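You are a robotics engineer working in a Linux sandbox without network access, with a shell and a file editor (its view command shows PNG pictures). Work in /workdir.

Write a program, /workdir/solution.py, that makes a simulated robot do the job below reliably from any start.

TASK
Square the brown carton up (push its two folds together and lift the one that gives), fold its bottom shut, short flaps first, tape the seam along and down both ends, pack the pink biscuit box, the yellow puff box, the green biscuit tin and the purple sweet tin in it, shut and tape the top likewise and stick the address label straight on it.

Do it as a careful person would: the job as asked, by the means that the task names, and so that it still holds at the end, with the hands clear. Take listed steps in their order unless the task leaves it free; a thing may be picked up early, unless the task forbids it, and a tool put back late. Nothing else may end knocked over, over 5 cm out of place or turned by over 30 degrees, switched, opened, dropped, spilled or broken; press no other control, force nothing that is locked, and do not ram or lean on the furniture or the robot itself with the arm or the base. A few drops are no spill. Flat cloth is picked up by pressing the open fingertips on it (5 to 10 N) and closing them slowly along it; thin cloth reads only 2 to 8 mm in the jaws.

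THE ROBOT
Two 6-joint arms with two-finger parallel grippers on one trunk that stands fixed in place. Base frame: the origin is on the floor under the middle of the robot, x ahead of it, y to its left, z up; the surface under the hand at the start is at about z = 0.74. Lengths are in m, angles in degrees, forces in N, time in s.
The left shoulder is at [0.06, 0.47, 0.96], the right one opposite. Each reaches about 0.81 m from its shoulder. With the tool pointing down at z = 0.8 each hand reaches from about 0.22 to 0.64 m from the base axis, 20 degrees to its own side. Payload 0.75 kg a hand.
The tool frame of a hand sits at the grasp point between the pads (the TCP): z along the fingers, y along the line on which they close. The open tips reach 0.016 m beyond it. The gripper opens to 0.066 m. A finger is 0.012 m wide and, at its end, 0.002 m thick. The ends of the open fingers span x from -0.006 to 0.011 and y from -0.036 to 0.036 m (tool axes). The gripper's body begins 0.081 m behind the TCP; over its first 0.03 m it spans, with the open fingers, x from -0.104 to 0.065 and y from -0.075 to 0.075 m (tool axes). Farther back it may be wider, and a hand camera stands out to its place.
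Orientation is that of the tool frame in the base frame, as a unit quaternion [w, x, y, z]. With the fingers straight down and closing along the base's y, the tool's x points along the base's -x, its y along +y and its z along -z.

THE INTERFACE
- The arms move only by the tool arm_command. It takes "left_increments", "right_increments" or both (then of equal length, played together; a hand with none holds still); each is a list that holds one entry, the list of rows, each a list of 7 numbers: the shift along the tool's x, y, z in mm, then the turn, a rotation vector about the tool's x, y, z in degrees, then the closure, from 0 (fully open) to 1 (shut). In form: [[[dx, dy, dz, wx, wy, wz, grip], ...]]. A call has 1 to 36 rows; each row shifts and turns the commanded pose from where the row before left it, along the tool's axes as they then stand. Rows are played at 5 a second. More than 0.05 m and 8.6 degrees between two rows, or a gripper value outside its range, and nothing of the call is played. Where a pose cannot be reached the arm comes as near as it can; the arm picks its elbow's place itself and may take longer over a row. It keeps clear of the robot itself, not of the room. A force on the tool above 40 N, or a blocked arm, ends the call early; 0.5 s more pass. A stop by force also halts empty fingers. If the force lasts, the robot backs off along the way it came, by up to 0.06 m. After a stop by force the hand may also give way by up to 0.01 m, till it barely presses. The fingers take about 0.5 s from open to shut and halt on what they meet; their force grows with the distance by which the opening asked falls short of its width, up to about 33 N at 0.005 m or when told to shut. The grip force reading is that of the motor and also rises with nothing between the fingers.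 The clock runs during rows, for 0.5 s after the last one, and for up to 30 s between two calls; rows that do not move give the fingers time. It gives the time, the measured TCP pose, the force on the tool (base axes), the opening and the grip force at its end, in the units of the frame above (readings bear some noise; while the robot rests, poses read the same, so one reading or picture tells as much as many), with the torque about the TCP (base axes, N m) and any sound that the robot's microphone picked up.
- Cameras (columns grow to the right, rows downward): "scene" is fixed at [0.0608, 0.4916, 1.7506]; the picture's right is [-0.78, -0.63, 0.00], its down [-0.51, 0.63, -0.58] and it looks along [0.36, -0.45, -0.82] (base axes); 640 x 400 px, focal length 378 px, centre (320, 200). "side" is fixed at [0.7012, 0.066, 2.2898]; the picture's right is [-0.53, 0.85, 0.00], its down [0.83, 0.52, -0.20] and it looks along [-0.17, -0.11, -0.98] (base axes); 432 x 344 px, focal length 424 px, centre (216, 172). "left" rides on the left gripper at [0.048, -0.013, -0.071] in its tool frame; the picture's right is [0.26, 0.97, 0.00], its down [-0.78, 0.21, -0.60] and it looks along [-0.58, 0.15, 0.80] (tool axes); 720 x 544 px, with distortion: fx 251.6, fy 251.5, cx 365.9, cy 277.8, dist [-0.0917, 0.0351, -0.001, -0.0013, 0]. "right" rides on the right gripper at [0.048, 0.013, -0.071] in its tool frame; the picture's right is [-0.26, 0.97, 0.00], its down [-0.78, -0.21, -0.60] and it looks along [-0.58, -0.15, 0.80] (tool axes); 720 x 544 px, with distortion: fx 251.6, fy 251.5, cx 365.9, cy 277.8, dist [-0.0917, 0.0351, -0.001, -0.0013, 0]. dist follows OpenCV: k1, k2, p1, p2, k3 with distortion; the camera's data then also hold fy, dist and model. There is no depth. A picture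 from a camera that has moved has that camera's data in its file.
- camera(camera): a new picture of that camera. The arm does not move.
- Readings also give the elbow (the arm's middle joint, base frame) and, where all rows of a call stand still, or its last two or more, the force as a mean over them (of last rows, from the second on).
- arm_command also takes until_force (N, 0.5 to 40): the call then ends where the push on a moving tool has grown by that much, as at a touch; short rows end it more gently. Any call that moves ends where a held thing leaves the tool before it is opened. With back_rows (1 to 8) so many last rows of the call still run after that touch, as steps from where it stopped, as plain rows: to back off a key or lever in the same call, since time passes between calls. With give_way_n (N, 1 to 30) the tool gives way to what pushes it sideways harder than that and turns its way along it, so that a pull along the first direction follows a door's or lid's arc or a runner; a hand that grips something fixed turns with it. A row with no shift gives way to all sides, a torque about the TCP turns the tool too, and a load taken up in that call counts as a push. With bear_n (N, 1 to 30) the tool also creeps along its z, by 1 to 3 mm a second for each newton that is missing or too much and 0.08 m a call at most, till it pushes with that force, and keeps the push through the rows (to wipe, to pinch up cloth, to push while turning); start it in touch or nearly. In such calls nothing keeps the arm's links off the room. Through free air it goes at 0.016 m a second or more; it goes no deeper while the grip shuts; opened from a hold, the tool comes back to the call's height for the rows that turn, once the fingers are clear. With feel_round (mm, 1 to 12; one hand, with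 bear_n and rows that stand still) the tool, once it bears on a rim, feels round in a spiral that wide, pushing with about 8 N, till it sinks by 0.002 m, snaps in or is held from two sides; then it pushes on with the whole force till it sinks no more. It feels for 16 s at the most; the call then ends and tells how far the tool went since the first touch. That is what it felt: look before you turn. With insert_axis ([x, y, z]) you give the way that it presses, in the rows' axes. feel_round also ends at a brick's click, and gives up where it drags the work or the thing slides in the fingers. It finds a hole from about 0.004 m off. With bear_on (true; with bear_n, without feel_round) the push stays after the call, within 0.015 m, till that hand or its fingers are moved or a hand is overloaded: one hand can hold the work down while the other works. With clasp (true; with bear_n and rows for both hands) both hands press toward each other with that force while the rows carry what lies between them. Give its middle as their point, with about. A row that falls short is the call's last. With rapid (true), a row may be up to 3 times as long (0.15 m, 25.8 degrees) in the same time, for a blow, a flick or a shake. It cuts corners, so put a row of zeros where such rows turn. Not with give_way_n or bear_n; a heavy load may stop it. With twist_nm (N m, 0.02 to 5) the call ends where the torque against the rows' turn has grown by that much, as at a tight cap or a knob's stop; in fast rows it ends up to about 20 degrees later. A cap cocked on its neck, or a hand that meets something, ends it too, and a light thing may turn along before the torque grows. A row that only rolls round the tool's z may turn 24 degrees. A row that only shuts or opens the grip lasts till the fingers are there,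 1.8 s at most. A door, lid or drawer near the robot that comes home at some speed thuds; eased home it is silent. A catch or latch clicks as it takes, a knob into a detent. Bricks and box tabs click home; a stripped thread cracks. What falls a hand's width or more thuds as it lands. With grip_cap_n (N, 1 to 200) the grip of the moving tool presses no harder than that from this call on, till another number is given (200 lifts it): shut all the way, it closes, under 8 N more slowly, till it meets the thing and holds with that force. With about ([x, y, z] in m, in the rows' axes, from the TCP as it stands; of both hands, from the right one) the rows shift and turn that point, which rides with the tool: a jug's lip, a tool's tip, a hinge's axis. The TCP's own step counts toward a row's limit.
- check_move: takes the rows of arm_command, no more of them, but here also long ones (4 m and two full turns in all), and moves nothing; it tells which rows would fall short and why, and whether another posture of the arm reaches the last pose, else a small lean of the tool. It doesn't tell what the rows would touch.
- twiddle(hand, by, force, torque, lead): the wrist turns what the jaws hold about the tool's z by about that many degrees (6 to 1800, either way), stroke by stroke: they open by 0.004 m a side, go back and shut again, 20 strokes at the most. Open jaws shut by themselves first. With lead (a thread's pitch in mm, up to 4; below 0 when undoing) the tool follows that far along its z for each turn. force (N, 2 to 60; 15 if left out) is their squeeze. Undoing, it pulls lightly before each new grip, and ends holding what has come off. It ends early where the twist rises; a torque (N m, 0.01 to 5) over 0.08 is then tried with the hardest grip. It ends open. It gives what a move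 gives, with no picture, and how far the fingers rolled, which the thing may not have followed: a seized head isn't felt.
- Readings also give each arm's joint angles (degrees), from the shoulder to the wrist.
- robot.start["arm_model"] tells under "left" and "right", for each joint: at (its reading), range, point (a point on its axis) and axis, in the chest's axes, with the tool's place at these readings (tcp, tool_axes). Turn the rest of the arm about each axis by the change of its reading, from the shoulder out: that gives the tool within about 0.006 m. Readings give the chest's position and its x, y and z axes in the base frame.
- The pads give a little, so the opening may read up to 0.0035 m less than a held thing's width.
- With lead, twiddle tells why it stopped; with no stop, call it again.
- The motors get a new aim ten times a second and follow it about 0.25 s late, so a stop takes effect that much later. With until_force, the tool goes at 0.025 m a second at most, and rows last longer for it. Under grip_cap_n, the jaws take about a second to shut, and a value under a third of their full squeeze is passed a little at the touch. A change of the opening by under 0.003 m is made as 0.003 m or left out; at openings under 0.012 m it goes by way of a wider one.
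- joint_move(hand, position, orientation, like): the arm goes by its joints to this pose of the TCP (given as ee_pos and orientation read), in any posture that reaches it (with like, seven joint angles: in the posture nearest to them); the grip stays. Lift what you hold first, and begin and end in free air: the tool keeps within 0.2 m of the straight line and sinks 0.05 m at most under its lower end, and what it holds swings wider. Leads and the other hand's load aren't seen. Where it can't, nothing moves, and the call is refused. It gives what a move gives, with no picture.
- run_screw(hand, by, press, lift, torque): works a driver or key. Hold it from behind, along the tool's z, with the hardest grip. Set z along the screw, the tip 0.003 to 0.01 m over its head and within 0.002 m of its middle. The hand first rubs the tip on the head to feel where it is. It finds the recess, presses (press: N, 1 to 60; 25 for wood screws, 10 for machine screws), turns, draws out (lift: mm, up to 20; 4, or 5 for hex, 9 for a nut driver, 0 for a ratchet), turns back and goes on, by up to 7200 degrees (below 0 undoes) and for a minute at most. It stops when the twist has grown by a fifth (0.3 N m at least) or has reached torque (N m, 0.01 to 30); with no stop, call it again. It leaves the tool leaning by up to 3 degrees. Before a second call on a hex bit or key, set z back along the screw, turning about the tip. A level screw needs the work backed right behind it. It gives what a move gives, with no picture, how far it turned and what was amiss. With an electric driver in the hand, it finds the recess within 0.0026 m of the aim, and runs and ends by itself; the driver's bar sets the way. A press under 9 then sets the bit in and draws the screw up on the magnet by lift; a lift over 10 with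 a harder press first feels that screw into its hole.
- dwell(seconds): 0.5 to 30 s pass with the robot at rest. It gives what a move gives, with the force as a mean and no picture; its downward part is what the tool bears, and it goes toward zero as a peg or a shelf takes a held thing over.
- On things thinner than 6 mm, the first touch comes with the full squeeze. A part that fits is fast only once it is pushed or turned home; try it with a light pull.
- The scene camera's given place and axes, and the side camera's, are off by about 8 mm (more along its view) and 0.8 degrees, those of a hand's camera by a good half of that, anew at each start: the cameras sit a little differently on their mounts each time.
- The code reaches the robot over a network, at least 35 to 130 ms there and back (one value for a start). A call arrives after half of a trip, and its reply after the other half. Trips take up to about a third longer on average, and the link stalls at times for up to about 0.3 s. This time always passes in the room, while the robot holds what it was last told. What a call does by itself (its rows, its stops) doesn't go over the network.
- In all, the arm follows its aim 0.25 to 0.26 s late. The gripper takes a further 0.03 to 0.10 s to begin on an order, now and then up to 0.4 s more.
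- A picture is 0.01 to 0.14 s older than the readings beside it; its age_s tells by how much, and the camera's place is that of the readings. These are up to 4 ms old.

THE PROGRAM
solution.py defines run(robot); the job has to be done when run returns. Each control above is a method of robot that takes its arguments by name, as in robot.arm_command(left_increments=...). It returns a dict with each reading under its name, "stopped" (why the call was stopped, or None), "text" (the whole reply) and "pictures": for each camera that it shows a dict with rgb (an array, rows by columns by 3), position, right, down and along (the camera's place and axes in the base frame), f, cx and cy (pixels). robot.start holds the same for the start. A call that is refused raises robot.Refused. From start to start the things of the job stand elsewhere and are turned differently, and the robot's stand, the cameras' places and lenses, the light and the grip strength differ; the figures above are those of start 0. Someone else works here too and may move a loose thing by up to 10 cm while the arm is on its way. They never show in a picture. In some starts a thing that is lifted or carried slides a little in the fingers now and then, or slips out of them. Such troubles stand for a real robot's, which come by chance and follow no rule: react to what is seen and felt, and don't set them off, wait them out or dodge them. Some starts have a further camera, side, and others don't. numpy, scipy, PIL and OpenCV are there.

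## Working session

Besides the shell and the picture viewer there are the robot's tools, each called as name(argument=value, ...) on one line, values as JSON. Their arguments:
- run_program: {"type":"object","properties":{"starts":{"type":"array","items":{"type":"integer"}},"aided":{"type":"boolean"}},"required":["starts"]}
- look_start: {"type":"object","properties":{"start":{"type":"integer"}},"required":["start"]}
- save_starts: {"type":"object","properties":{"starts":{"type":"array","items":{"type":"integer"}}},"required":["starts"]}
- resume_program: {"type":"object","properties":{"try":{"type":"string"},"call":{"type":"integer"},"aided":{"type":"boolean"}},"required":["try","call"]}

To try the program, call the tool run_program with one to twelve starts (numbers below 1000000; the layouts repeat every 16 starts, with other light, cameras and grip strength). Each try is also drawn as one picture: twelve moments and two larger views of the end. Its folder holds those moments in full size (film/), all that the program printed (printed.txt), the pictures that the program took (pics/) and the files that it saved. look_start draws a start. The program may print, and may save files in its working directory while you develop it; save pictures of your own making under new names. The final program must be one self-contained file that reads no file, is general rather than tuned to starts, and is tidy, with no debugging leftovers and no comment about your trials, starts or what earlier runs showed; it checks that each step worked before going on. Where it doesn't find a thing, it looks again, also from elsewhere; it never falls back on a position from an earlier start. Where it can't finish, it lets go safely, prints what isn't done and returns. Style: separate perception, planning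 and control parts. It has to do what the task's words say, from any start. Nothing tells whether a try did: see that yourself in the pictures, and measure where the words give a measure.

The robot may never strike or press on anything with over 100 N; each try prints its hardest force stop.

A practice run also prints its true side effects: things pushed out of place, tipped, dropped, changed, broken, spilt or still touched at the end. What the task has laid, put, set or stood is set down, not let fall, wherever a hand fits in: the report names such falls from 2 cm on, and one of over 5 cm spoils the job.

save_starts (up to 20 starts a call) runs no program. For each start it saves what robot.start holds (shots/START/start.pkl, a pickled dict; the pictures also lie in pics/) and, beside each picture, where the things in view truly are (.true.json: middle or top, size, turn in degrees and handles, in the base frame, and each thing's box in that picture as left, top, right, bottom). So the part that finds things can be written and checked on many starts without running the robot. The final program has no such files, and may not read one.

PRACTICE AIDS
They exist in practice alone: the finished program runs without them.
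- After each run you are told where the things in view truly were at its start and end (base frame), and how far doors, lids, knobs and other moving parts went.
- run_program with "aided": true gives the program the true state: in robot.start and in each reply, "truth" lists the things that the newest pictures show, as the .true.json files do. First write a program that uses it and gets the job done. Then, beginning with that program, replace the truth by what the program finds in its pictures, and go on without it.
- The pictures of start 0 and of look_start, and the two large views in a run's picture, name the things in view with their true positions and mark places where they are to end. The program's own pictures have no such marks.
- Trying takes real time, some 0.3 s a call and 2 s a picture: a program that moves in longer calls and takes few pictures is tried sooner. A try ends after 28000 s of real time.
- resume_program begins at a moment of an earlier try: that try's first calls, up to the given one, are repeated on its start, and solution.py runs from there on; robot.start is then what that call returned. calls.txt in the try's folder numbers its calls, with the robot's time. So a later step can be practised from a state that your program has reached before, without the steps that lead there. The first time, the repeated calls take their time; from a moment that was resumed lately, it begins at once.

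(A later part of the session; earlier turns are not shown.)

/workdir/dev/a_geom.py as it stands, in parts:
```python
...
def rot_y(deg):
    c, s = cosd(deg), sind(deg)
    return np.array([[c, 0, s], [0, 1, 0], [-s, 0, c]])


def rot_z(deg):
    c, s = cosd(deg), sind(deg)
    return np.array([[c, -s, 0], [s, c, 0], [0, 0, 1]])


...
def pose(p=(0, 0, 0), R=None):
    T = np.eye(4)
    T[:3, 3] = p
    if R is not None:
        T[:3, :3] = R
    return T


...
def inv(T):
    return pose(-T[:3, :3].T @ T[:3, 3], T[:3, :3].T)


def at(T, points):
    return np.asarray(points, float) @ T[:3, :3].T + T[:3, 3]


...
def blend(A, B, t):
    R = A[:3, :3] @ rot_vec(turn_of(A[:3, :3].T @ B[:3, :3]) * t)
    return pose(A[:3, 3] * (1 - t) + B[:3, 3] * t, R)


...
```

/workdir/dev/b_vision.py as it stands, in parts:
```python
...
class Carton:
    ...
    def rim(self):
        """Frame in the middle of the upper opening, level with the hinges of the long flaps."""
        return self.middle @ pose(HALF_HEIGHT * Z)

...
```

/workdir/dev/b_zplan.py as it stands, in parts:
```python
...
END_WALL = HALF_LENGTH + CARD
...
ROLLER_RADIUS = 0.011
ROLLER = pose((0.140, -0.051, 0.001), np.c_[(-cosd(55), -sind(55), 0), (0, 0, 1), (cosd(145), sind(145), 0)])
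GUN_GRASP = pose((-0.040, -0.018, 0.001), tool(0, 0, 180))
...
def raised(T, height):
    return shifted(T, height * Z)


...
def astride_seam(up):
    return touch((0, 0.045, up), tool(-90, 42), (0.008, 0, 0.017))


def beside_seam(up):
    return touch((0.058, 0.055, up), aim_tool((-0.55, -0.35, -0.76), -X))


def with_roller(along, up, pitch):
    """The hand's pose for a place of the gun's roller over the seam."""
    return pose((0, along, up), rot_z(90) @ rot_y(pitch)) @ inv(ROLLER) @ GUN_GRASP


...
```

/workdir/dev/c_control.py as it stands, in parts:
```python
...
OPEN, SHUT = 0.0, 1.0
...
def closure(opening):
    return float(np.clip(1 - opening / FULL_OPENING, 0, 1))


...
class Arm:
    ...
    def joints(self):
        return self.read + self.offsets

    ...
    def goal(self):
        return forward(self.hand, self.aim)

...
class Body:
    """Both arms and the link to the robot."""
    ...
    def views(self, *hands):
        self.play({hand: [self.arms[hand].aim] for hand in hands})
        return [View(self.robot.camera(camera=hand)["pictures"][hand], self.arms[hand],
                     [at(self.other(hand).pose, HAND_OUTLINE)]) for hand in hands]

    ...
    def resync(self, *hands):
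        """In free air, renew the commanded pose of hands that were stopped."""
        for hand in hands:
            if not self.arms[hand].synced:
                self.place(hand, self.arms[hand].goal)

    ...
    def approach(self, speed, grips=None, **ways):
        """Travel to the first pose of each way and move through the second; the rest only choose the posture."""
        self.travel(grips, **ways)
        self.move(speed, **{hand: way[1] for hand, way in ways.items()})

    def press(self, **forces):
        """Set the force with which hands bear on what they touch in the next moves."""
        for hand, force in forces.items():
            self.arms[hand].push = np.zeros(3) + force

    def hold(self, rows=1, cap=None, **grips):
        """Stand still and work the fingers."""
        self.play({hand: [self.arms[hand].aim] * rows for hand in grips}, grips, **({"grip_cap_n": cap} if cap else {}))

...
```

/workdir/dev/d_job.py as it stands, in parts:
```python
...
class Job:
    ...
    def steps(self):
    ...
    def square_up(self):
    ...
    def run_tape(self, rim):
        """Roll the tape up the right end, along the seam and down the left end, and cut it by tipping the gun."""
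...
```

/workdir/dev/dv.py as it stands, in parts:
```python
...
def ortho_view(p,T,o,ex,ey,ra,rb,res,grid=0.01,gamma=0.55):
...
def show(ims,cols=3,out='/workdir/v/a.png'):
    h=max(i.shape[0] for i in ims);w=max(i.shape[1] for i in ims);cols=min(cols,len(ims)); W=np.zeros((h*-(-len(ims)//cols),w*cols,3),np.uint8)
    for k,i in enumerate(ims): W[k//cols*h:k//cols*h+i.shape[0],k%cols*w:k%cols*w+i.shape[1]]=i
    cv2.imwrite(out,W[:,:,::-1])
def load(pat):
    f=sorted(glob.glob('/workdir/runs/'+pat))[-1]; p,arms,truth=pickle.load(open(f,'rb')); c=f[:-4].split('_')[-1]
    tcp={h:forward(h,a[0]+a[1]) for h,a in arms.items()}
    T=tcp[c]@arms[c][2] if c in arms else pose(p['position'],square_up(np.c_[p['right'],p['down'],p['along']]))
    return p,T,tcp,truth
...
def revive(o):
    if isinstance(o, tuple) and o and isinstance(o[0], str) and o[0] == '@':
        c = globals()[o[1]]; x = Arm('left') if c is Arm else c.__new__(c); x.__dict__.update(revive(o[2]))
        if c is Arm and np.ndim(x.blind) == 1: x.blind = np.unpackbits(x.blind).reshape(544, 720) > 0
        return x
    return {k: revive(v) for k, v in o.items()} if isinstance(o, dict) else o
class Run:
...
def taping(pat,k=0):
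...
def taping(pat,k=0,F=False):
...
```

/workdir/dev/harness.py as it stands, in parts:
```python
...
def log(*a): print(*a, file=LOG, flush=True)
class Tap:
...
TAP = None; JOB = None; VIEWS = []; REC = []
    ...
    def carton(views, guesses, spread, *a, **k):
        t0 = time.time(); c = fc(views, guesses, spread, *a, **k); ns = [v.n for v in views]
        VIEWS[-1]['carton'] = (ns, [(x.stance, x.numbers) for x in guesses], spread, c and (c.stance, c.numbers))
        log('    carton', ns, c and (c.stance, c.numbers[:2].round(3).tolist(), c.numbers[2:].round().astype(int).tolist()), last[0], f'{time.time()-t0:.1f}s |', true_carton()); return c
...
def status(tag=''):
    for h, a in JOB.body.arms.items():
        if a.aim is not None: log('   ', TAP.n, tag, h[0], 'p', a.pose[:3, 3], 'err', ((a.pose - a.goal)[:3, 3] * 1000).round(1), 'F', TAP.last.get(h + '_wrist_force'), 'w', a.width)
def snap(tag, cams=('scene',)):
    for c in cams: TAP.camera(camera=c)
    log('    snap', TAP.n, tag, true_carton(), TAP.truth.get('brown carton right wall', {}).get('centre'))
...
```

View /workdir/v/a.png

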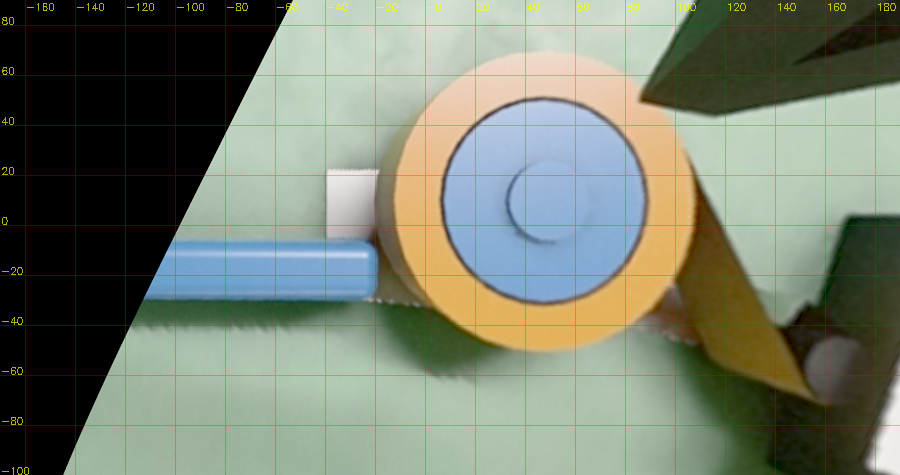

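```bash
cd /workdir/dev; rm -f /workdir/v/a.png; cat > t.py <<'E'
exec(open('/workdir/dev/dv.py').read())
R=Run('097'); c=revive(pickle.load(open('/workdir/runs/096_start7/state_243.pkl','rb'))[2]).carton
for n,t,w,r,H in R.rec:
    if n>302 and 'right' in H:
        P,G=(inv(c.rim)@H['right'][k]@inv(GUN_GRASP)@ROLLER for k in ('pose','goal')); print(n,(P[:3,3]*1000).round(),(G[:3,3]*1000).round(),f"p{-np.degrees(np.arctan2(P[2,0],P[1,0])):.0f}",H['right']['width'],H['right']['F'],at(H['right']['pose'],(0,0,-.2)),H['right']['q'].round())
for s,k in (('096_start4',1),('096_start10',1)): taping(s,k,True); print()
E
python3 t.py; ./lg 097 | head -40 | grep -v heard; ls /workdir/runs/097_start7/film /workdir/runs/097_start7/pics | head -60; ./sm 096
```

```text
303 [   0. -118.  -29.] [   0. -125.   -8.] p-85 0.0255 [8.5, -1.5, -8.6] [ 0.507 -0.359  0.975] [ 14.  37.  92. -50. -51.  86.]
304 [  -0. -117.  -21.] [   0. -124.    0.] p-85 0.0255 [4.3, -2.5, -9.1] [ 0.507 -0.359  0.983] [ 14.  36.  92. -50. -50.  87.]
305 [  -1. -156.   44.] [  -0. -155.   50.] p-70 0.0241 [1.7, 0.2, -7.0] [ 0.505 -0.366  1.087] [ 13.  25.  88. -61. -41.  89.]
307 [ -6. 156.  17.] [ -4. 149.  20.] p39 0.0217 [-1.6, -4.1, -1.5] [0.049 0.032 1.011] [  91.   40.   79.   63.  -50. -125.]
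308 [ -7. 158.  13.] [ -4. 134.   2.] p41 0.0217 [-4.2, 5.8, 2.6] [0.046 0.024 0.996] [  92.   40.   82.   58.  -50. -123.]
309 [ 4. 91. 19.] [ -4. 125.   2.] p43 0.0217 [1.2, 6.5, -1.8] [0.098 0.015 0.997] [  86.   38.   84.   57.  -51. -123.]
310 [ 4. 81. 13.] [ -4. 125.  -8.] p45 0.022 [-0.2, 1.0, 2.1] [0.103 0.014 0.985] [  85.   40.   84.   56.  -52. -123.]
311 [ 4. 81.  6.] [ -4. 125. -18.] p46 0.0224 [-1.3, 0.5, 2.9] [0.104 0.014 0.976] [  85.   41.   85.   55.  -53. -122.]
312 [ 4. 80. -4.] [ -4. 125. -28.] p46 0.0231 [-0.6, -0.6, 2.2] [0.103 0.014 0.965] [  85.   42.   85.   54.  -53. -122.]
313 [-14. 151. -68.] [-14. 151. -68.] p31 0.0231 [0.6, -0.6, -2.0] [0.064 0.028 0.967] [  89.   44.   81.   64.  -48. -115.]
096_start4 338 -1,-134,-40 e-1,-8 p-72 w21.9 F6,-4,-8 | 339 2,-119,-43 e5,-11 p-70 w22.7 F5,-8,-7 | 340 5,-113,-6 e12,-4 p-64 w23.2 F6,-7,-8 | 341 5,-99,25 e18,0 p-46 w21.9 F7,-3,-6 | 342 4,-94,23 e13,-1 p-39 w21.9 F7,-3,-5 | 343 7,-96,22 e10,10 p-37 w21.9 F4,-2,4 | 344 5,-85,22 e10,10 p-31 w21.9 F3,-2,5 | 345 -2,-39,22 e11,0 p-25 w21.9 rip, rip F5,-1,2 | 349 -3,20,22 e10,0 p-25 w21.9 rip F3,-1,4 | 350 0,72,22 e12,0 p-20 w21.9 rip, rip F-3,-2,5 | 351 -3,97,19 e9,-3 p1 w21.9 rip F-4,-3,3 | 352 -1,112,15 e9,-3 p23 w21.9 rip F-4,-3,0 | 353 -1,149,-2 e15,-11 p20 w21.9 F-4,-4,-4 | 354 2,135,-5 e4,-3 p20 w21.9 F0,1,-2 | 355 6,109,-13 e-16,-12 p19 w24.3 rip F6,7,-6 | 356 7,108,-36 e-16,-9 p19 w24.3 F0,3,-2 | 357 11,108,-27 e-17,0 p-1 w24.3 snap F5,6,-5 | 358 2,156,-32 e2,-4 p-1 w24.3 F-4,-3,-3 | 360 0,1,145 e1,-5 p-20 w24.0 F2,1,-5

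096_start10 442 -1,-133,-37 e0,-5 p-72 w21.8 F4,-1,-10 | 443 1,-122,-39 e2,-7 p-69 w21.8 rip F5,-9,-8 | 444 3,-117,-7 e7,-5 p-63 w22.1 rip, rip F6,-7,-9 | 445 2,-99,26 e19,1 p-46 w21.8 F6,-2,-7 | 446 2,-95,21 e13,-4 p-39 w21.8 F6,-1,-7 | 447 2,-94,13 e12,1 p-36 w21.8 F0,0,2 | 448 -1,-82,13 e13,1 p-31 w21.8 rip F4,-1,0 | 449 0,-40,13 e10,0 p-25 w21.8 rip F-4,-1,6 | 453 -1,22,13 e12,0 p-25 w21.8 rip F-3,-2,6 | 454 -1,69,13 e9,0 p-20 w21.8 rip, rip F-3,-4,6 | 455 -2,93,12 e5,-1 p2 w21.8 rip F-3,-4,4 | 456 -2,111,11 e8,-1 p24 w21.8 rip F-4,-5,2 | 457 -3,149,-8 e14,-13 p20 w21.8 F-5,-7,-2 | 458 5,132,-8 e2,-5 p21 w21.8 F0,2,-2 | 459 8,116,-15 e-8,-11 p19 w22.8 rip F5,10,-8 | 460 7,115,-40 e-9,-11 p19 w22.8 rip, snap, rip F-4,1,-1 | 461 8,116,-40 e-8,-11 p-2 w22.8 snap F6,9,-9 | 462 3,155,-33 e1,-5 p-1 w23.0 F-6,-4,-4 | 464 -17,165,-58 e0,0 p-15 w22.3 F-4,-3,-3 | 469 -11,167,-15 e2,13 p-15 w22.1 F1,1,-7 | 470 -12,167,33 e2,11 p-15 w22.1 F0,0,-8 | 471 -13,167,93 e2,11 p-15 w22.1 F1,2,-8

097_start7/
-1 -72 7 0 0 1,-117,-43 w22.7 R | 0,-115,-36 w22.7 | 0,-115,-24 w22.7 | 1,-115,-15 w22.7 mid [ 0.417 -0.026 0.864] yaw 48.
1 22 7 -0.004 0 0,107,-9 w24.1 | 1,107,-15 w24.1 | 1,107,-25 w24.1 | 1,107,-35 w24.1 mid [ 0.418 -0.026 0.864] yaw 48.
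-1 -72 10 0 0 3,-102,-42 w24.5 R | 2,-102,-35 w24.5 | 3,-102,-24 w24.5 | 3,-102,-16 w24.5 mid [ 0.418 -0.026 0.864] yaw 48.
1 22 10 -0.004 0 2,98,-9 w25.9 RS | 4,98,-13 w25.9 | 4,98,-20 w25.9 | 5,99,-26 w25.9 mid [ 0.418 -0.027 0.864] yaw 48.
-1 -82 7 0 0 0,-119,-43 w24.1 | 0,-116,-38 w24.1 | 0,-116,-26 w24.1 | -0,-116,-19 w24.1 mid [ 0.418 -0.027 0.864] yaw 48.
1 30 7 -0.004 0 -0,112,-11 w25.5 | -0,111,-17 w25.5 | -1,111,-28 w25.5 | -0,111,-36 w25.5 mid [ 0.418 -0.027 0.864] yaw 49.
-1 -90 7 0 0 0,-120,-46 w25.2 | 0,-117,-41 w25.5 | 0,-118,-29 w25.5 | -0,-117,-21 w25.5 mid [ 0.418 -0.027 0.864] yaw 49.
Traceback (most recent call last):
 File "solution.py", line 1896, in run
 if EXPERIMENT: EXPERIMENT(JOB)
 ~~~~~~~~~~^^^^^
 File "solution.py", line 1932, in EXPERIMENT
 one(-1,*a); one(1,*c)
 ~~~^^^^^^
 File "solution.py", line 1929, in one
 b.press(right=0); b.move(0.1,right=[P(0.03,zs[-1]),P(0.03,0.05,pitch*0.7-7)])
 ~~~~~~^^^^^^^^^^^^^^^^^^^^^^^^^^^^^^^^^^^^^^^^^^^^^^^^^^^^^
 File "solution.py", line 1158, in move
 self.play(paths, grips)
 ~~~~~~~~~^^^^^^^^^^^^^^
 File "solution.py", line 1092, in play
 raise Trouble(stopped)
<run_path>.Trouble: stopped in row 9 (right hand): the arm was blocked

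end 313 478.1 mid [ 0.443 -0.022 0.864] yaw 60.0 tilt 90 bbf=91 btf=-2 fbf=90 lbf=95 lw=88 rbf~96 
/workdir/runs/097_start7/film:
00_0s.png
01_23s.png
02_50s.png
03_78s.png
04_101s.png
05_133s.png
06_161s.png
07_199s.png
08_247s.png
09_309s.png
10_385s.png
11_478s.png

/workdir/runs/097_start7/pics:
298_left.json
298_left.png
306_left.json
306_left.png
315_left.json
315_left.png
323_left.json
323_left.png
332_left.json
332_left.png
340_left.json
340_left.png
349_left.json
349_left.png
096_start3/ == 18 take the hands away | end 527 883.3  pops 1 drags 1 raises 1 snaps 3
096_start4/ == 18 take the hands away | end 677 1144.2 pops 1 drags 1 raises 1 snaps 9
 TROUBLE 303 the tape does not cover the seam and both ends [('tape_seam', 1510)]
 ! 566 928.1 stopped in row 6 (right hand): the arm was blocked
 TROUBLE 566 stopped in row 6 (right hand): the arm was blocked
096_start5/ == 18 take the hands away | end 559 904.3  pops 2 drags 2 raises 1 snaps 3
 TROUBLE 136 the folds are not between the fingers [('pop_open', 1395)]
096_start6/ == 18 take the hands away | end 527 861.7  pops 1 drags 1 raises 1 snaps 3
096_start7/ == 6 tape the bottom | end 373 599.7  pops 1 drags 1 raises 1 snaps 4
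 TROUBLE 287 the tape does not cover the seam and both ends [('tape_seam', 1510)]
 TROUBLE 363 the tape does not cover the seam and both ends [('tape_seam', 1510)]
096_start8/ == 18 take the hands away | end 607 971.6  pops 1 drags 1 raises 1 snaps 3
 TROUBLE 503 the tape does not cover the seam and both ends [('tape_seam', 1510)]
096_start10/ == 18 take the hands away | end 575 956.5  pops 1 drags 0 raises 1 snaps 5
 ! 464 745.4 stopped in row 7 (right hand): the arm was blocked
 TROUBLE 464 stopped in row 7 (right hand): the arm was blocked
096_start11/ == 18 take the hands away | end 531 900.8  pops 1 drags 1 raises 1 snaps 3
```

```bash
cd /workdir/dev; grep '> run_tape' ../runs/096_start10/log.txt; cat > x5.py <<'E'
RESUME="/workdir/runs/096_start10/state_438.pkl"
def EXPERIMENT(j):
    b=j.body; rim=j.carton.rim; mv=Body.move; right=j.right
    def move(s,speed,grips=None,**w):
        r=w.get('right')
        if isinstance(r,list) and len(r)==2 and np.allclose(r[1],rim@with_roller(0,0.15,-20)):
            A=right.goal
            for T in [blend(A,r[0],t) for t in (0,0.4,0.7,1)]+[blend(r[0],r[1],t) for t in (0.1,0.2)]:
                mv(s,0.1,right=T); status(); snap('x',('scene','left','right'))
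            raise SystemExit
        return mv(s,speed,grips,**w)
    Body.move=move; j.run_tape(rim)
E
./mk x5.py
```

```text
  > run_tape  call 233 t=336
  > run_tape  call 438 t=694
  > run_tape  call 502 t=822
```

resume_program(try="096_start10", call=438, aided=true)

```text
start 10: the program ran to its end; ended at 750 s after 49 calls; force stops 0; side effects: post gun is still touched; picture: runs/098_start10/film.png
truly, at the start (base frame, m): brown carton middle [0.45, 0.045, 0.742], turned -90.0 degrees; pink biscuit box middle [0.356, 0.342, 0.766], turned -11.0 degrees; brown carton inside top [0.407, 0.045, 0.818], turned -90.0 degrees; yellow puff box middle [0.374, 0.436, 0.766], turned -11.0 degrees; green biscuit tin middle [0.462, 0.322, 0.766], turned -11.0 degrees; purple sweet tin middle [0.48, 0.416, 0.766], turned -11.0 degrees; address label middle [0.654, -0.345, 0.815], turned -90.0 degrees; brown carton front bottom flap middle [0.363, 0.045, 0.742], turned to 0.0 degrees (shut 90.0, open 0.0); brown carton back bottom flap middle [0.363, -0.105, 0.751], turned to 0.0 degrees (shut 90.0, open 0.0); brown carton left bottom flap middle [0.367, 0.08, 0.748], turned to 0.0 degrees (shut 90.0, open 0.0); brown carton back wall middle [0.449, -0.105, 0.751], turned to 178.0 degrees (shut 90.0, open 0.0); brown carton left wall middle [0.45, 0.08, 0.748], turned to 2.0 degrees (shut 90.0, open 0.0); order board middle [0.409, 0.381, 0.744], turned -11.0 degrees; brown carton front top flap middle [0.536, 0.045, 0.742], turned to 0.0 degrees (shut 90.0, open 0.0); brown carton left top flap middle [0.532, 0.08, 0.748], turned to 0.0 degrees (shut 90.0, open 0.0); brown carton back top flap middle [0.536, -0.105, 0.751], turned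 to 0.0 degrees (shut 90.0, open 0.0)
truly, at the end (base frame, m): brown carton middle [0.479, 0.028, 0.79], turned -49.0 degrees; pink biscuit box middle [0.45, -0.002, 0.765], turned -49.0 degrees; brown carton inside top [0.421, -0.023, 0.748], turned -49.0 degrees; yellow puff box middle [0.399, -0.048, 0.765], turned -48.0 degrees; green biscuit tin middle [0.454, -0.01, 0.802], turned 31.0 degrees; purple sweet tin middle [0.407, -0.049, 0.802], turned 31.0 degrees; address label middle [0.654, -0.345, 0.815], turned -90.0 degrees; blue tape gun middle [0.346, 0.076, 1.032], turned -52.0 degrees; brown carton front top flap middle [0.451, 0.003, 0.838], turned to 90.5 degrees (shut 90.0, open 0.0); brown carton left top flap middle [0.376, 0.032, 0.829], turned to 97.2 degrees (shut 90.0, open 0.0); brown carton back top flap middle [0.396, -0.053, 0.838], turned to 90.4 degrees (shut 90.0, open 0.0); brown carton left wall middle [0.35, 0.059, 0.79], turned to 87.6 degrees (shut 90.0, open 0.0); brown carton right top flap middle [0.471, -0.082, 0.831], turned to 95.2 degrees (shut 90.0, open 0.0); brown carton left bottom flap middle [0.376, 0.032, 0.745], turned to 89.7 degrees (shut 90.0, open 0.0); brown carton front bottom flap middle [0.451, 0.003, 0.742], turned to 90.0 degrees (shut 90.0, open 0.0); brown carton back wall middle [0.368, -0.078, 0.79], turned to 92.4 degrees (shut 90.0, open 0.0)
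truly, parts that move: brown carton front bottom flap turns from 90 (shut) to 0 (open) degrees: 0 at the start, -1 to 90.5 on the way, 90 at the end; brown carton back bottom flap turns from 90 (shut) to 0 (open) degrees: 0 at the start, -0.6 to 90.5 on the way, 90 at the end; brown carton left bottom flap turns from 90 (shut) to 0 (open) degrees: 0 at the start, -0.3 to 162.5 on the way, 89.7 at the end; brown carton back wall turns from 90 (shut) to 0 (open) degrees: 178 at the start, 45 to 178 on the way, 92.4 at the end; brown carton left wall turns from 90 (shut) to 0 (open) degrees: 2 at the start, 2 to 135 on the way, 87.6 at the end; brown carton front top flap turns from 90 (shut) to 0 (open) degrees: 0 at the start, -66.8 to 90.5 on the way, 90.5 at the end; brown carton left top flap turns from 90 (shut) to 0 (open) degrees: 0 at the start, 0 to 163.6 on the way, 97.2 at the end; brown carton back top flap turns from 90 (shut) to 0 (open) degrees: 0 at the start, -71.9 to 90.5 on the way, 90.4 at the end
```

```bash
cd /workdir/dev; rm -f /workdir/v/a.png; W=150 ./lg | tail -22; cat > t.py <<'E'
exec(open('/workdir/dev/dv.py').read())
R=Run('098'); ns=sorted(R.pic); print(ns)
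ims=[cv2.imread(R.pic[n])[:,:,::-1] for n in ns]
sc=[cv2.resize(i[40:260,130:400],None,fx=1.6,fy=1.6,interpolation=cv2.INTER_CUBIC) for i in ims[0::3]]
lf=[cv2.resize((255*(i/255.)**0.6).astype(np.uint8),(432,326)) for i in ims[1::3]]
show([sc[0],sc[2],sc[3],lf[0],lf[2],lf[3]],3)
E
python3 t.py
```

```text
 ! 460 736.4 heard: rip, snap, rip
 ! 461 740.6 heard: snap
 464 l p [0.434 0.062 0.898] err [-0.2 0.6 -3.3] F [0.8, -0.6, -2.1] w 0.0026
 464 r p [0.279 0.15 0.972] err [ 1.4 -1.2 -4.4] F [-0.1, -6.6, -1.9] w 0.023
 snap 467 x mid [ 0.424 -0.025 0.79 ] yaw 41.0 tilt 90 bbf=90 btf=90 fbf=90 ftf=90 lbf=90 ltf=97 lw=88 rbf~90 rtf=95 [0.496, -0.11, 0.79]
 468 l p [0.434 0.062 0.898] err [-0.2 0.5 -3. ] F [0.8, -1.2, -3.0] w 0.0026
 468 r p [0.288 0.138 1.002] err [ 1.5 0.8 -4.5] F [1.3, 7.6, -6.7] w 0.023
 snap 471 x mid [ 0.424 -0.025 0.79 ] yaw 41.0 tilt 90 bbf~90 btf=90 fbf=90 ftf=90 lbf=90 ltf=97 lw=88 rbf~90 rtf=95 [0.496, -0.11, 0.79]
 472 l p [0.435 0.062 0.899] err [-0. 0.3 -2.3] F [0.6, -1.4, -2.7] w 0.0026
 472 r p [0.295 0.128 1.023] err [ 1.6 0.8 -5.3] F [1.8, 7.0, -5.9] w 0.0228
 snap 475 x mid [ 0.424 -0.025 0.79 ] yaw 41.0 tilt 90 bbf~90 btf=90 fbf=90 ftf=90 lbf=90 ltf=97 lw=88 rbf~90 rtf=95 [0.496, -0.11, 0.79]
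 476 l p [0.435 0.062 0.9 ] err [ 0.1 0.2 -1.7] F [0.2, -0.6, -2.0] w 0.0026
 476 r p [0.302 0.118 1.045] err [ 1.6 1.8 -5.4] F [1.9, 8.3, -7.3] w 0.0223
 snap 479 x mid [ 0.424 -0.025 0.79 ] yaw 41.0 tilt 90 bbf~90 btf=90 fbf=90 ftf=90 lbf=90 ltf=97 lw=88 rbf~90 rtf=95 [0.496, -0.11, 0.79]
 480 l p [0.435 0.062 0.9 ] err [ 0.4 0.4 -1.4] F [1.3, -0.8, -2.5] w 0.0026
 480 r p [0.314 0.104 1.056] err [ 2. 1.4 -7. ] F [1.5, 7.9, -6.7] w 0.0223
 snap 483 x mid [ 0.424 -0.025 0.79 ] yaw 41.0 tilt 90 bbf~90 btf=90 fbf=90 ftf=90 lbf=90 ltf=97 lw=88 rbf~90 rtf=95 [0.496, -0.11, 0.79]
 484 l p [0.435 0.062 0.9 ] err [ 0.5 0.3 -0.9] F [1.1, -1.0, -3.1] w 0.0026
 484 r p [0.325 0.091 1.069] err [ 1.9 1.6 -5.7] F [2.5, 7.8, -6.1] w 0.0223
 snap 487 x mid [ 0.424 -0.025 0.79 ] yaw 41.0 tilt 90 bbf~90 btf=90 fbf=90 ftf=90 lbf=90 ltf=97 lw=88 rbf~90 rtf=95 [0.496, -0.11, 0.79]
gave up
end 487 750.1 mid [ 0.424 -0.025 0.79 ] yaw 41.0 tilt 90 bbf~90 btf=90 fbf=90 ftf=90 lbf=90 ltf=97 lw=88 rbf~90 rtf=95 
[465, 466, 467, 469, 470, 471, 473, 474, 475, 477, 478, 479, 481, 482, 483, 485, 486, 487]
```

View /workdir/v/a.png

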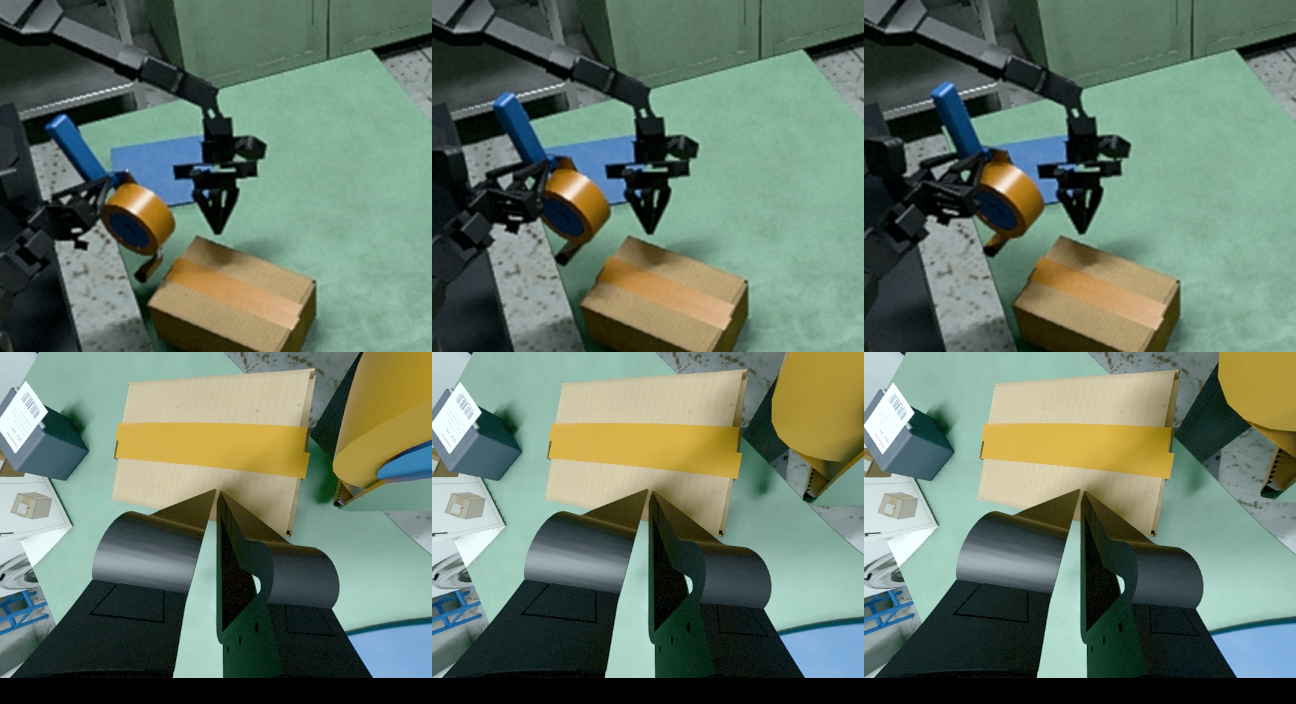

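```bash
cd /workdir/dev; cat > x5.py <<'E'
RESUME="/workdir/runs/096_start10/state_438.pkl"
def EXPERIMENT(j):
    b=j.body; rim=j.carton.rim; right=j.right; snd=Body.send
    def send(s,steps,o):
        if TAP.n==463:
            for st in steps['right']: log(st[0].round(), at(inv(rim)@st[2],right.push_point).round(3))
        return snd(s,steps,o)
    Body.send=send
    try: j.run_tape(rim)
    except Trouble as e: log(TAP.last['text']); snap('x',('scene','left','right'))
E
./mk x5.py; grep -A6 'TROUBLE 464' ../runs/096_start10/log.txt | cut -c1-200;  grep -m1 -A12 'TROUBLE 464' ../runs/096_start10/log.txt | grep carton | cut -c1-250
```

```text
  TROUBLE 464 stopped in row 7 (right hand): the arm was blocked; the commanded pose is now the measured one [('run_tape', 1595), ('move', 1158), ('play', 1092)]
    464  l p [0.434 0.062 0.899] err [-0.5  0.5 -2.6] F [1.8, -1.5, 0.9] w 0.0026
    464  r p [0.299 0.123 0.96 ] err [0. 0. 0.] F [-0.8, -5.0, -2.7] w 0.0223
  > let_go  call 464 t=745
  > put_gun_back  call 471 t=754
  > park  call 479 t=781
== 16 tape the top
    carton [483, 484] ('upright', [0.421, -0.03], [41, -1, 84, 85, 95, 95]) (299, 33, 100) 0.3s | mid [ 0.424 -0.026  0.79 ] yaw 41.0 tilt 90 bbf=90 btf=90 bw=92 fbf=90 ftf=90 lbf=90 ltf=97 lw=88 rbf~90 rtf=95 rw=88 
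    carton [490] ('upright', [0.428, -0.034], [41, -2, 90, 90, 95, 95]) (119, 3, 50) 0.1s | mid [ 0.428 -0.032  0.79 ] yaw 41.0 tilt 90 bbf=90 btf=90 bw=92 fbf=90 ftf=90 lbf=90 ltf=97 lw=88 rbf~90 rtf=95 rw~88 
```

resume_program(try="096_start10", call=438, aided=true)

```text
start 10: the program ran to its end; ended at 746 s after 29 calls; force stops 0; side effects: post gun is still touched; picture: runs/099_start10/film.png
truly, at the start (base frame, m): brown carton middle [0.45, 0.045, 0.742], turned -90.0 degrees; pink biscuit box middle [0.356, 0.342, 0.766], turned -11.0 degrees; brown carton inside top [0.407, 0.045, 0.818], turned -90.0 degrees; yellow puff box middle [0.374, 0.436, 0.766], turned -11.0 degrees; green biscuit tin middle [0.462, 0.322, 0.766], turned -11.0 degrees; purple sweet tin middle [0.48, 0.416, 0.766], turned -11.0 degrees; address label middle [0.654, -0.345, 0.815], turned -90.0 degrees; brown carton front bottom flap middle [0.363, 0.045, 0.742], turned to 0.0 degrees (shut 90.0, open 0.0); brown carton back bottom flap middle [0.363, -0.105, 0.751], turned to 0.0 degrees (shut 90.0, open 0.0); brown carton left bottom flap middle [0.367, 0.08, 0.748], turned to 0.0 degrees (shut 90.0, open 0.0); brown carton back wall middle [0.449, -0.105, 0.751], turned to 178.0 degrees (shut 90.0, open 0.0); brown carton left wall middle [0.45, 0.08, 0.748], turned to 2.0 degrees (shut 90.0, open 0.0); order board middle [0.409, 0.381, 0.744], turned -11.0 degrees; brown carton front top flap middle [0.536, 0.045, 0.742], turned to 0.0 degrees (shut 90.0, open 0.0); brown carton left top flap middle [0.532, 0.08, 0.748], turned to 0.0 degrees (shut 90.0, open 0.0); brown carton back top flap middle [0.536, -0.105, 0.751], turned to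 0.0 degrees (shut 90.0, open 0.0)
truly, at the end (base frame, m): brown carton middle [0.48, 0.027, 0.79], turned -49.0 degrees; address label middle [0.654, -0.345, 0.815], turned -90.0 degrees; blue tape gun middle [0.32, 0.104, 0.926], turned -61.0 degrees; brown carton front top flap middle [0.451, 0.002, 0.838], turned to 90.5 degrees (shut 90.0, open 0.0); brown carton left top flap middle [0.376, 0.031, 0.829], turned to 97.2 degrees (shut 90.0, open 0.0); brown carton left wall middle [0.35, 0.059, 0.79], turned to 87.6 degrees (shut 90.0, open 0.0); brown carton back top flap middle [0.397, -0.053, 0.838], turned to 90.4 degrees (shut 90.0, open 0.0); brown carton right top flap middle [0.471, -0.082, 0.831], turned to 95.2 degrees (shut 90.0, open 0.0); brown carton back wall middle [0.368, -0.078, 0.79], turned to 92.4 degrees (shut 90.0, open 0.0); brown carton right wall middle [0.497, -0.11, 0.79], turned to 87.6 degrees (shut 90.0, open 0.0); order board middle [0.409, 0.381, 0.744], turned -11.0 degrees
truly, parts that move: brown carton front bottom flap turns from 90 (shut) to 0 (open) degrees: 0 at the start, 0 to 90.2 on the way, 90 at the end; brown carton back bottom flap turns from 90 (shut) to 0 (open) degrees: 0 at the start, 0 to 90.2 on the way, 90 at the end; brown carton left bottom flap turns from 90 (shut) to 0 (open) degrees: 0 at the start, 0 to 0 on the way, 0 at the end; brown carton back wall turns from 90 (shut) to 0 (open) degrees: 178 at the start, 92.4 to 178 on the way, 92.4 at the end; brown carton left wall turns from 90 (shut) to 0 (open) degrees: 2 at the start, 2 to 87.6 on the way, 87.6 at the end; brown carton front top flap turns from 90 (shut) to 0 (open) degrees: 0 at the start, 0 to 90.5 on the way, 90.5 at the end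; brown carton left top flap turns from 90 (shut) to 0 (open) degrees: 0 at the start, 0 to 97.3 on the way, 97.2 at the end; brown carton back top flap turns from 90 (shut) to 0 (open) degrees: 0 at the start, 0 to 90.5 on the way, 90.4 at the end
```

```bash
cd /workdir/dev; rm -f /workdir/v/a.png; W=250 ./lg | tail -42; cat > t.py <<'E'
exec(open('/workdir/dev/dv.py').read())
R=Run('099'); ns=sorted(R.pic); print(ns)
ims=[cv2.imread(R.pic[n])[:,:,::-1] for n in ns]
sc=[cv2.resize(i[40:260,130:400],None,fx=1.6,fy=1.6,interpolation=cv2.INTER_CUBIC) for i in ims[0::3]]
lf=[cv2.resize((255*(i/255.)**0.6).astype(np.uint8),(432,326)) for i in ims[1:]]
show(sc+lf,3)
E
python3 t.py
```

```text
[ 81. 34. 86. 59. -49. -71.] [0.008 0.152 0.035]
[ 80. 32. 87. 59. -48. -68.] [0.007 0.156 0.047]
[ 79. 30. 88. 60. -47. -65.] [0.006 0.16 0.06 ]
[ 78. 27. 90. 59. -45. -64.] [0.006 0.144 0.071]
[ 76. 24. 92. 58. -44. -64.] [0.006 0.128 0.081]
[ 74. 22. 94. 57. -42. -64.] [0.005 0.112 0.092]
[ 73. 20. 96. 56. -40. -64.] [0.005 0.096 0.102]
[ 71. 17. 97. 55. -38. -63.] [0.005 0.08 0.113]
[ 69. 15. 98. 54. -36. -63.] [0.004 0.064 0.123]
[ 67. 13. 99. 54. -34. -63.] [0.004 0.048 0.134]
[ 65. 11. 99. 53. -32. -63.] [0.004 0.032 0.145]
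[ 63. 9. 100. 52. -29. -63.] [0.003 0.016 0.156]
[ 61. 8. 100. 51. -26. -63.] [0.003 0.001 0.166]
[ 58. 6. 99. 50. -24. -63.] [ 0.004 -0.015 0.18 ]
 ! 464 745.5 stopped in row 7 (right hand): the arm was blocked
 TROUBLE 464 stopped in row 7 (right hand): the arm was blocked
 464 l p [0.434 0.063 0.898] err [-0.5 0.8 -3. ] F [1.1, -1.0, -0.5] w 0.0026
 464 r p [0.301 0.122 0.959] err [0. 0. 0.] F [-1.0, -5.4, -3.0] w 0.0221
clock: 745.5
left_ee_pos: [0.4364, 0.0648, 0.8975]
left_orientation: [-0.187, -0.277, 0.898, -0.286]
left_wrist_force: [1.1, -1.0, -0.5]
left_ft_torque: [0.04, 0.05, -0.09]
left_width: 0.0026
left_grip_force: 0.0
left_joint angles: [34.4, 35.7, 0.0, 77.5, 44.3, 60.9, 48.3]
left_elbow: [0.2442, 0.3442, 1.1689]
right_ee_pos: [0.31, 0.1134, 0.9615]
right_orientation: [0.661, -0.364, 0.65, 0.092]
right_wrist_force: [-1.0, -5.4, -3.0]
right_ft_torque: [0.05, 0.12, 0.07]
right_width: 0.0221
right_grip_force: 33.0
right_joint angles: [78.8, 37.7, 0.0, 88.6, 62.1, -48.4, -67.1]
right_elbow: [0.105, -0.2441, 1.161]
right joints allow a turn about the tool's z of: [240.0, -100.0]
chest position: [0.0, -0.0001, 0.9599]
chest axes: [[1.0, 0.0, 0.0], [0.0, 1.0, 0.0], [0.0, 0.0, 1.0]]
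stops so far: 1
stopped in row 7 (right hand): the arm was blocked
 snap 467 x mid [ 0.424 -0.026 0.79 ] yaw 41.0 tilt 90 bbf=90 btf=90 fbf=90 ftf=90 lbf~90 ltf=97 lw=88 rbf=90 rtf=95 [0.497, -0.11, 0.79]
end 467 745.5 mid [ 0.424 -0.026 0.79 ] yaw 41.0 tilt 90 bbf=90 btf=90 fbf=90 ftf=90 lbf~90 ltf=97 lw=88 rbf=90 rtf=95 
[465, 466, 467]
```

View /workdir/v/a.png

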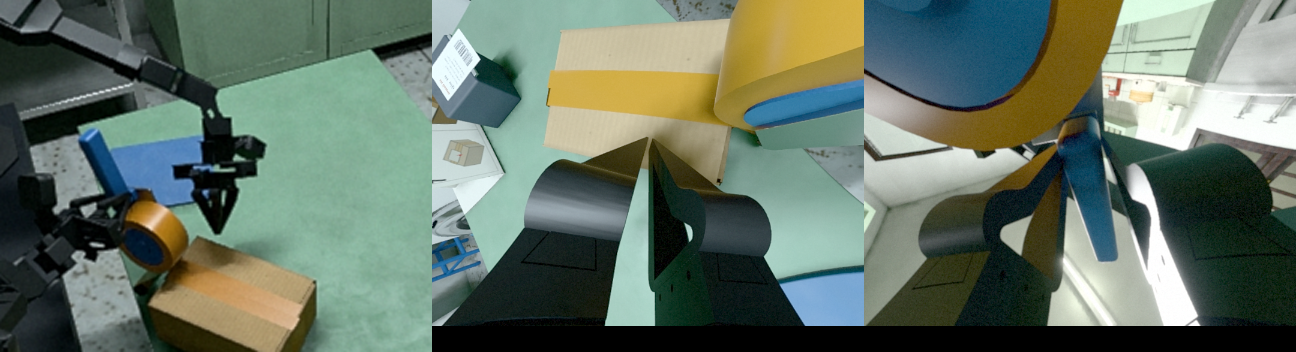

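```bash
cd /workdir/dev; cat > x5.py <<'E'
RESUME="/workdir/runs/096_start10/state_438.pkl"
def EXPERIMENT(j):
    b=j.body; rim=j.carton.rim; right=j.right; wall=END_WALL+ROLLER_RADIUS
    try: j.run_tape(rim)
    except Trouble as e: pass
    A=rim@with_roller(wall+0.03,-0.028,0); B=rim@with_roller(wall+0.05,0.03,-20); C=rim@with_roller(0,0.15,-20)
    for tag,speed,way in (('same',0.1,[B,C]),('leg1',0.1,[B]),('leg1+',0.1,[B,blend(B,C,0.3)]),('.07',0.07,[B,C]),('.05',0.05,[B,C]),('up',0.1,[raised(A,0.12)]),('up.15',0.15,[raised(A,0.12)]),('leg2',0.1,None)):
        if not right.synced: b.move(0.03,right=raised(right.goal,0.03)); b.resync('right')
        b.move(0.05,right=[B,A] if right.goal[2,3]>1.03 else A); b.hold(3,right=SHUT)
        try:
            if way is None: b.move(0.1,right=B); way=[C]
            b.move(speed,right=way); log(tag,'ok',((right.pose-right.goal)[:3,3]*1000).round(),TAP.last['right_wrist_force'])
        except Trouble as e: log(tag,e,right.pose[:3,3],right.joints.round())
E
./mk x5.py
```

```text
(no output)
```

resume_program(try="096_start10", call=438)

```text
start 10: the program ran to its end; ended at 818 s after 54 calls; force stops 0; side effects: post gun is still touched; picture: runs/100_start10/film.png
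truly, at the start (base frame, m): brown carton middle [0.45, 0.045, 0.742], turned -90.0 degrees; pink biscuit box middle [0.356, 0.342, 0.766], turned -11.0 degrees; brown carton inside top [0.407, 0.045, 0.818], turned -90.0 degrees; yellow puff box middle [0.374, 0.436, 0.766], turned -11.0 degrees; green biscuit tin middle [0.462, 0.322, 0.766], turned -11.0 degrees; purple sweet tin middle [0.48, 0.416, 0.766], turned -11.0 degrees; address label middle [0.654, -0.345, 0.815], turned -90.0 degrees; brown carton front bottom flap middle [0.363, 0.045, 0.742], turned to 0.0 degrees (shut 90.0, open 0.0); brown carton back bottom flap middle [0.363, -0.105, 0.751], turned to 0.0 degrees (shut 90.0, open 0.0); brown carton left bottom flap middle [0.367, 0.08, 0.748], turned to 0.0 degrees (shut 90.0, open 0.0); brown carton back wall middle [0.449, -0.105, 0.751], turned to 178.0 degrees (shut 90.0, open 0.0); brown carton left wall middle [0.45, 0.08, 0.748], turned to 2.0 degrees (shut 90.0, open 0.0); order board middle [0.409, 0.381, 0.744], turned -11.0 degrees; brown carton front top flap middle [0.536, 0.045, 0.742], turned to 0.0 degrees (shut 90.0, open 0.0); brown carton left top flap middle [0.532, 0.08, 0.748], turned to 0.0 degrees (shut 90.0, open 0.0); brown carton back top flap middle [0.536, -0.105, 0.751], turned to 0.0 degrees (shut 90.0, open 0.0)
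truly, at the end (base frame, m): brown carton middle [0.481, 0.026, 0.79], turned -49.0 degrees; green biscuit tin middle [0.455, -0.011, 0.802], turned 31.0 degrees; address label middle [0.654, -0.345, 0.815], turned -90.0 degrees; blue tape gun middle [0.318, 0.105, 0.921], turned -65.0 degrees; brown carton front top flap middle [0.452, 0.001, 0.838], turned to 90.5 degrees (shut 90.0, open 0.0); brown carton left top flap middle [0.378, 0.03, 0.829], turned to 97.2 degrees (shut 90.0, open 0.0); brown carton left wall middle [0.352, 0.058, 0.79], turned to 87.6 degrees (shut 90.0, open 0.0); brown carton back top flap middle [0.398, -0.054, 0.838], turned to 90.4 degrees (shut 90.0, open 0.0); brown carton right top flap middle [0.472, -0.084, 0.831], turned to 95.2 degrees (shut 90.0, open 0.0); brown carton back wall middle [0.369, -0.079, 0.79], turned to 92.4 degrees (shut 90.0, open 0.0); brown carton right wall middle [0.498, -0.112, 0.79], turned to 87.6 degrees (shut 90.0, open 0.0); order board middle [0.409, 0.381, 0.744], turned -11.0 degrees
truly, parts that move: brown carton front bottom flap turns from 90 (shut) to 0 (open) degrees: 0 at the start, 0 to 90.2 on the way, 90 at the end; brown carton back bottom flap turns from 90 (shut) to 0 (open) degrees: 0 at the start, 0 to 90.2 on the way, 90 at the end; brown carton left bottom flap turns from 90 (shut) to 0 (open) degrees: 0 at the start, 0 to 0 on the way, 0 at the end; brown carton back wall turns from 90 (shut) to 0 (open) degrees: 178 at the start, 92.4 to 178 on the way, 92.4 at the end; brown carton left wall turns from 90 (shut) to 0 (open) degrees: 2 at the start, 2 to 87.6 on the way, 87.6 at the end; brown carton front top flap turns from 90 (shut) to 0 (open) degrees: 0 at the start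, 0 to 90.5 on the way, 90.5 at the end; brown carton left top flap turns from 90 (shut) to 0 (open) degrees: 0 at the start, 0 to 97.3 on the way, 97.2 at the end; brown carton back top flap turns from 90 (shut) to 0 (open) degrees: 0 at the start, 0 to 90.5 on the way, 90.4 at the end
```

```bash
cd /workdir/dev; W=200 ./lg | grep -v heard | tail -22
```

```text
100_start10/
 > run_tape call 438 t=694
 ! 464 745.4 stopped in row 5 (right hand): the arm was blocked
 TROUBLE 464 stopped in row 5 (right hand): the arm was blocked
 464 l p [0.435 0.062 0.898] err [ 0.1 0.7 -3.2] F [0.9, -1.0, 0.8] w 0.0026
 464 r p [0.294 0.129 0.941] err [0. 0. 0.] F [-0.3, -4.7, -3.7] w 0.0228
same ok [ 3. 1. -5.] [2.9, 5.0, -4.6]
leg1 ok [ 0. 1. -6.] [2.2, 7.9, -6.6]
leg1+ ok [ 1. 1. -5.] [2.1, 8.3, -4.8]
.07 ok [ 2. 1. -4.] [2.9, 6.0, -4.5]
.05 ok [ 0. 1. -3.] [4.0, 5.9, -4.5]
up ok [-2. 2. -9.] [0.7, 1.4, -7.4]
 ! 487 811.0 stopped in row 5 (right hand): the arm was blocked
up.15 stopped in row 5 (right hand): the arm was blocked
 ! 492 817.6 stopped in row 5 (right hand): the arm was blocked
leg2 stopped in row 5 (right hand): the arm was blocked
end 492 817.6 mid [ 0.423 -0.025 0.79 ] yaw 41.0 tilt 90 bbf~90 btf~90 fbf~90 ftf~90 lbf~90 ltf~97 lw~88 rbf~90 rtf~95 
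```

```bash
cd /workdir/dev; rm -f /workdir/v/a.png; cat > t.py <<'E'
exec(open('/workdir/dev/dv.py').read())
ims=[]
for c,z,ra,rb in (('side',0.88,(-0.3,0.35),(-0.55,0.55)),('scene',0.88,(-0.3,0.35),(-0.55,0.55))):
    p=json.load(open(f'/workdir/start0/pics/000_{c}.json')); p['rgb']=cv2.imread(f'/workdir/start0/pics/000_{c}.png')[:,:,::-1].copy()
    T=pose(p['position'],square_up(np.c_[p['right'],p['down'],p['along']]))
    ims.append(ortho_view(p,T,(0,0,z),X,Y,ra,rb,0.0016,0.1,0.45))
show(ims,2)
E
python3 t.py
```

```text
(no output)
```

View /workdir/v/a.png

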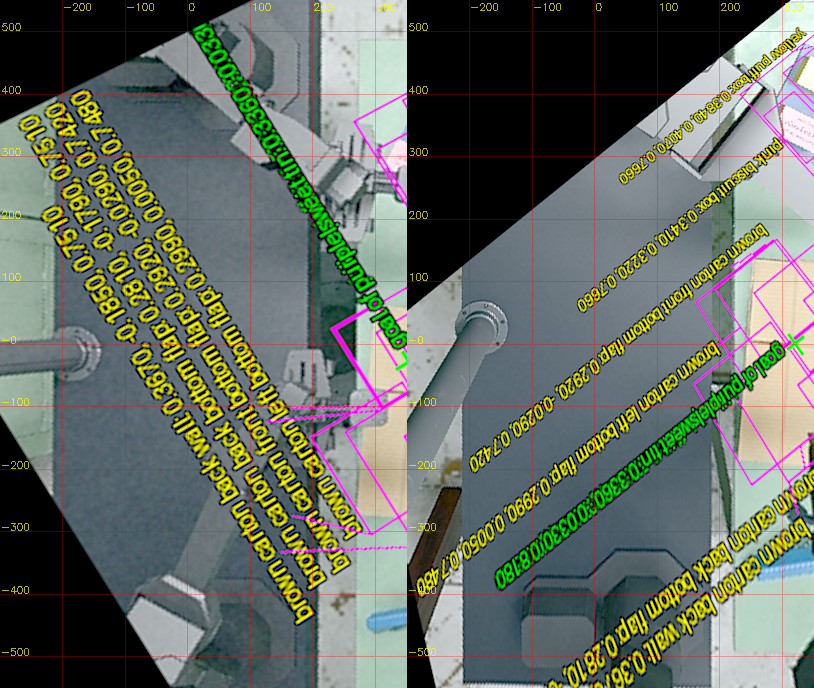

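```bash
cd /workdir/dev; cat > x6.py <<'E'
RESUME="/workdir/runs/096_start7/state_243.pkl"
def EXPERIMENT(j):
    b=j.body; right=j.right; rim=j.carton.rim; top=0.0015+ROLLER_RADIUS+0.005; wall=END_WALL+ROLLER_RADIUS
    right.push_point = at(inv(GUN_GRASP), ROLLER[:3, 3]); w0=right.width
    def inhand():
        v=b.views('right')[0]; t=TAP.truth['blue tape gun']; return f"v{v.n} c{(at(inv(right.pose),t['centre'])*1000).round()} tilt{t.get('tilt')}"
    log(inhand(), TAP.truth['blue tape gun'], TAP.last['right_grip_force'])
    b.approach(0.12, right=[rim @ with_roller(*p) for p in ((-0.09,0.08,-30),(-0.09,0.03,-25),(0.1,top,22))])
    b.press(right=-9*Z); b.move(0.04,right=rim@with_roller(-0.09,top,-25)); b.move(0.04,right=rim@with_roller(-0.045,top,-25))
    b.press(left=0); b.move(0.08, left=rim @ astride_seam(0.025))
    b.move(0.08, {"left": closure(0.002)}, left=[rim @ beside_seam(0.03), rim @ beside_seam(0.008)])
    b.press(left=-18 * Z); b.move(0.04, left=rim @ beside_seam(0))
    def one(s,pitch,force,dx=0,roll=0):
        def tw(): return min(16,max(0,(right.width-w0)/0.00029))
        def P(off,z,p=pitch,t=0): return rim@pose((dx,s*(wall+off),z),rot_y(roll))@with_roller(0,0,p)@pose(R=rot_z(-s*t))
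        b.press(right=0); b.move(0.08,right=[rim@with_roller(0,0.07,-25),P(0.03,0.05,pitch*0.7-7),P(0.025,0.02)]); out=[f'w{right.width*1000:.1f}']
        zs=(0,0,0,-0.008,-0.018,-0.028) if s>0 else (-0.032,-0.032,-0.032,-0.02,-0.008,0.0)
        b.move(0.06,right=P(0.012,zs[0])); b.press(right=rim[:3,:3]@(0,-s*force,0))
        for i,z in enumerate(zs):
            t=tw(); b.heard=''; b.move(0.03,right=P(0,z,t=t)); r=at(inv(rim)@right.pose@pose(R=rot_z(s*tw())),right.push_point)*1000
            out.append(f"{r[0]:.0f},{r[1]:.0f},{r[2]:.0f} w{right.width*1000:.1f} "+b.heard.replace('heard: ','').replace('rip','R').replace('snap','S').replace(', ',''))
        out.append(inhand())
        b.press(right=0); b.move(0.05,right=[P(0.03,zs[-1],t=tw()),P(0.03,0.05,pitch*0.7-7)])
        log(s,pitch,force,dx,roll,' | '.join(out),inhand())
    for a in ((-1,-72,6),(-1,-80,6),(-1,-80,4.5),(1,28,6,-0.004),(1,22,6,-0.004),(1,28,4.5,-0.004)): one(*a)
E
./mk x6.py
```

```text
(no output)
```

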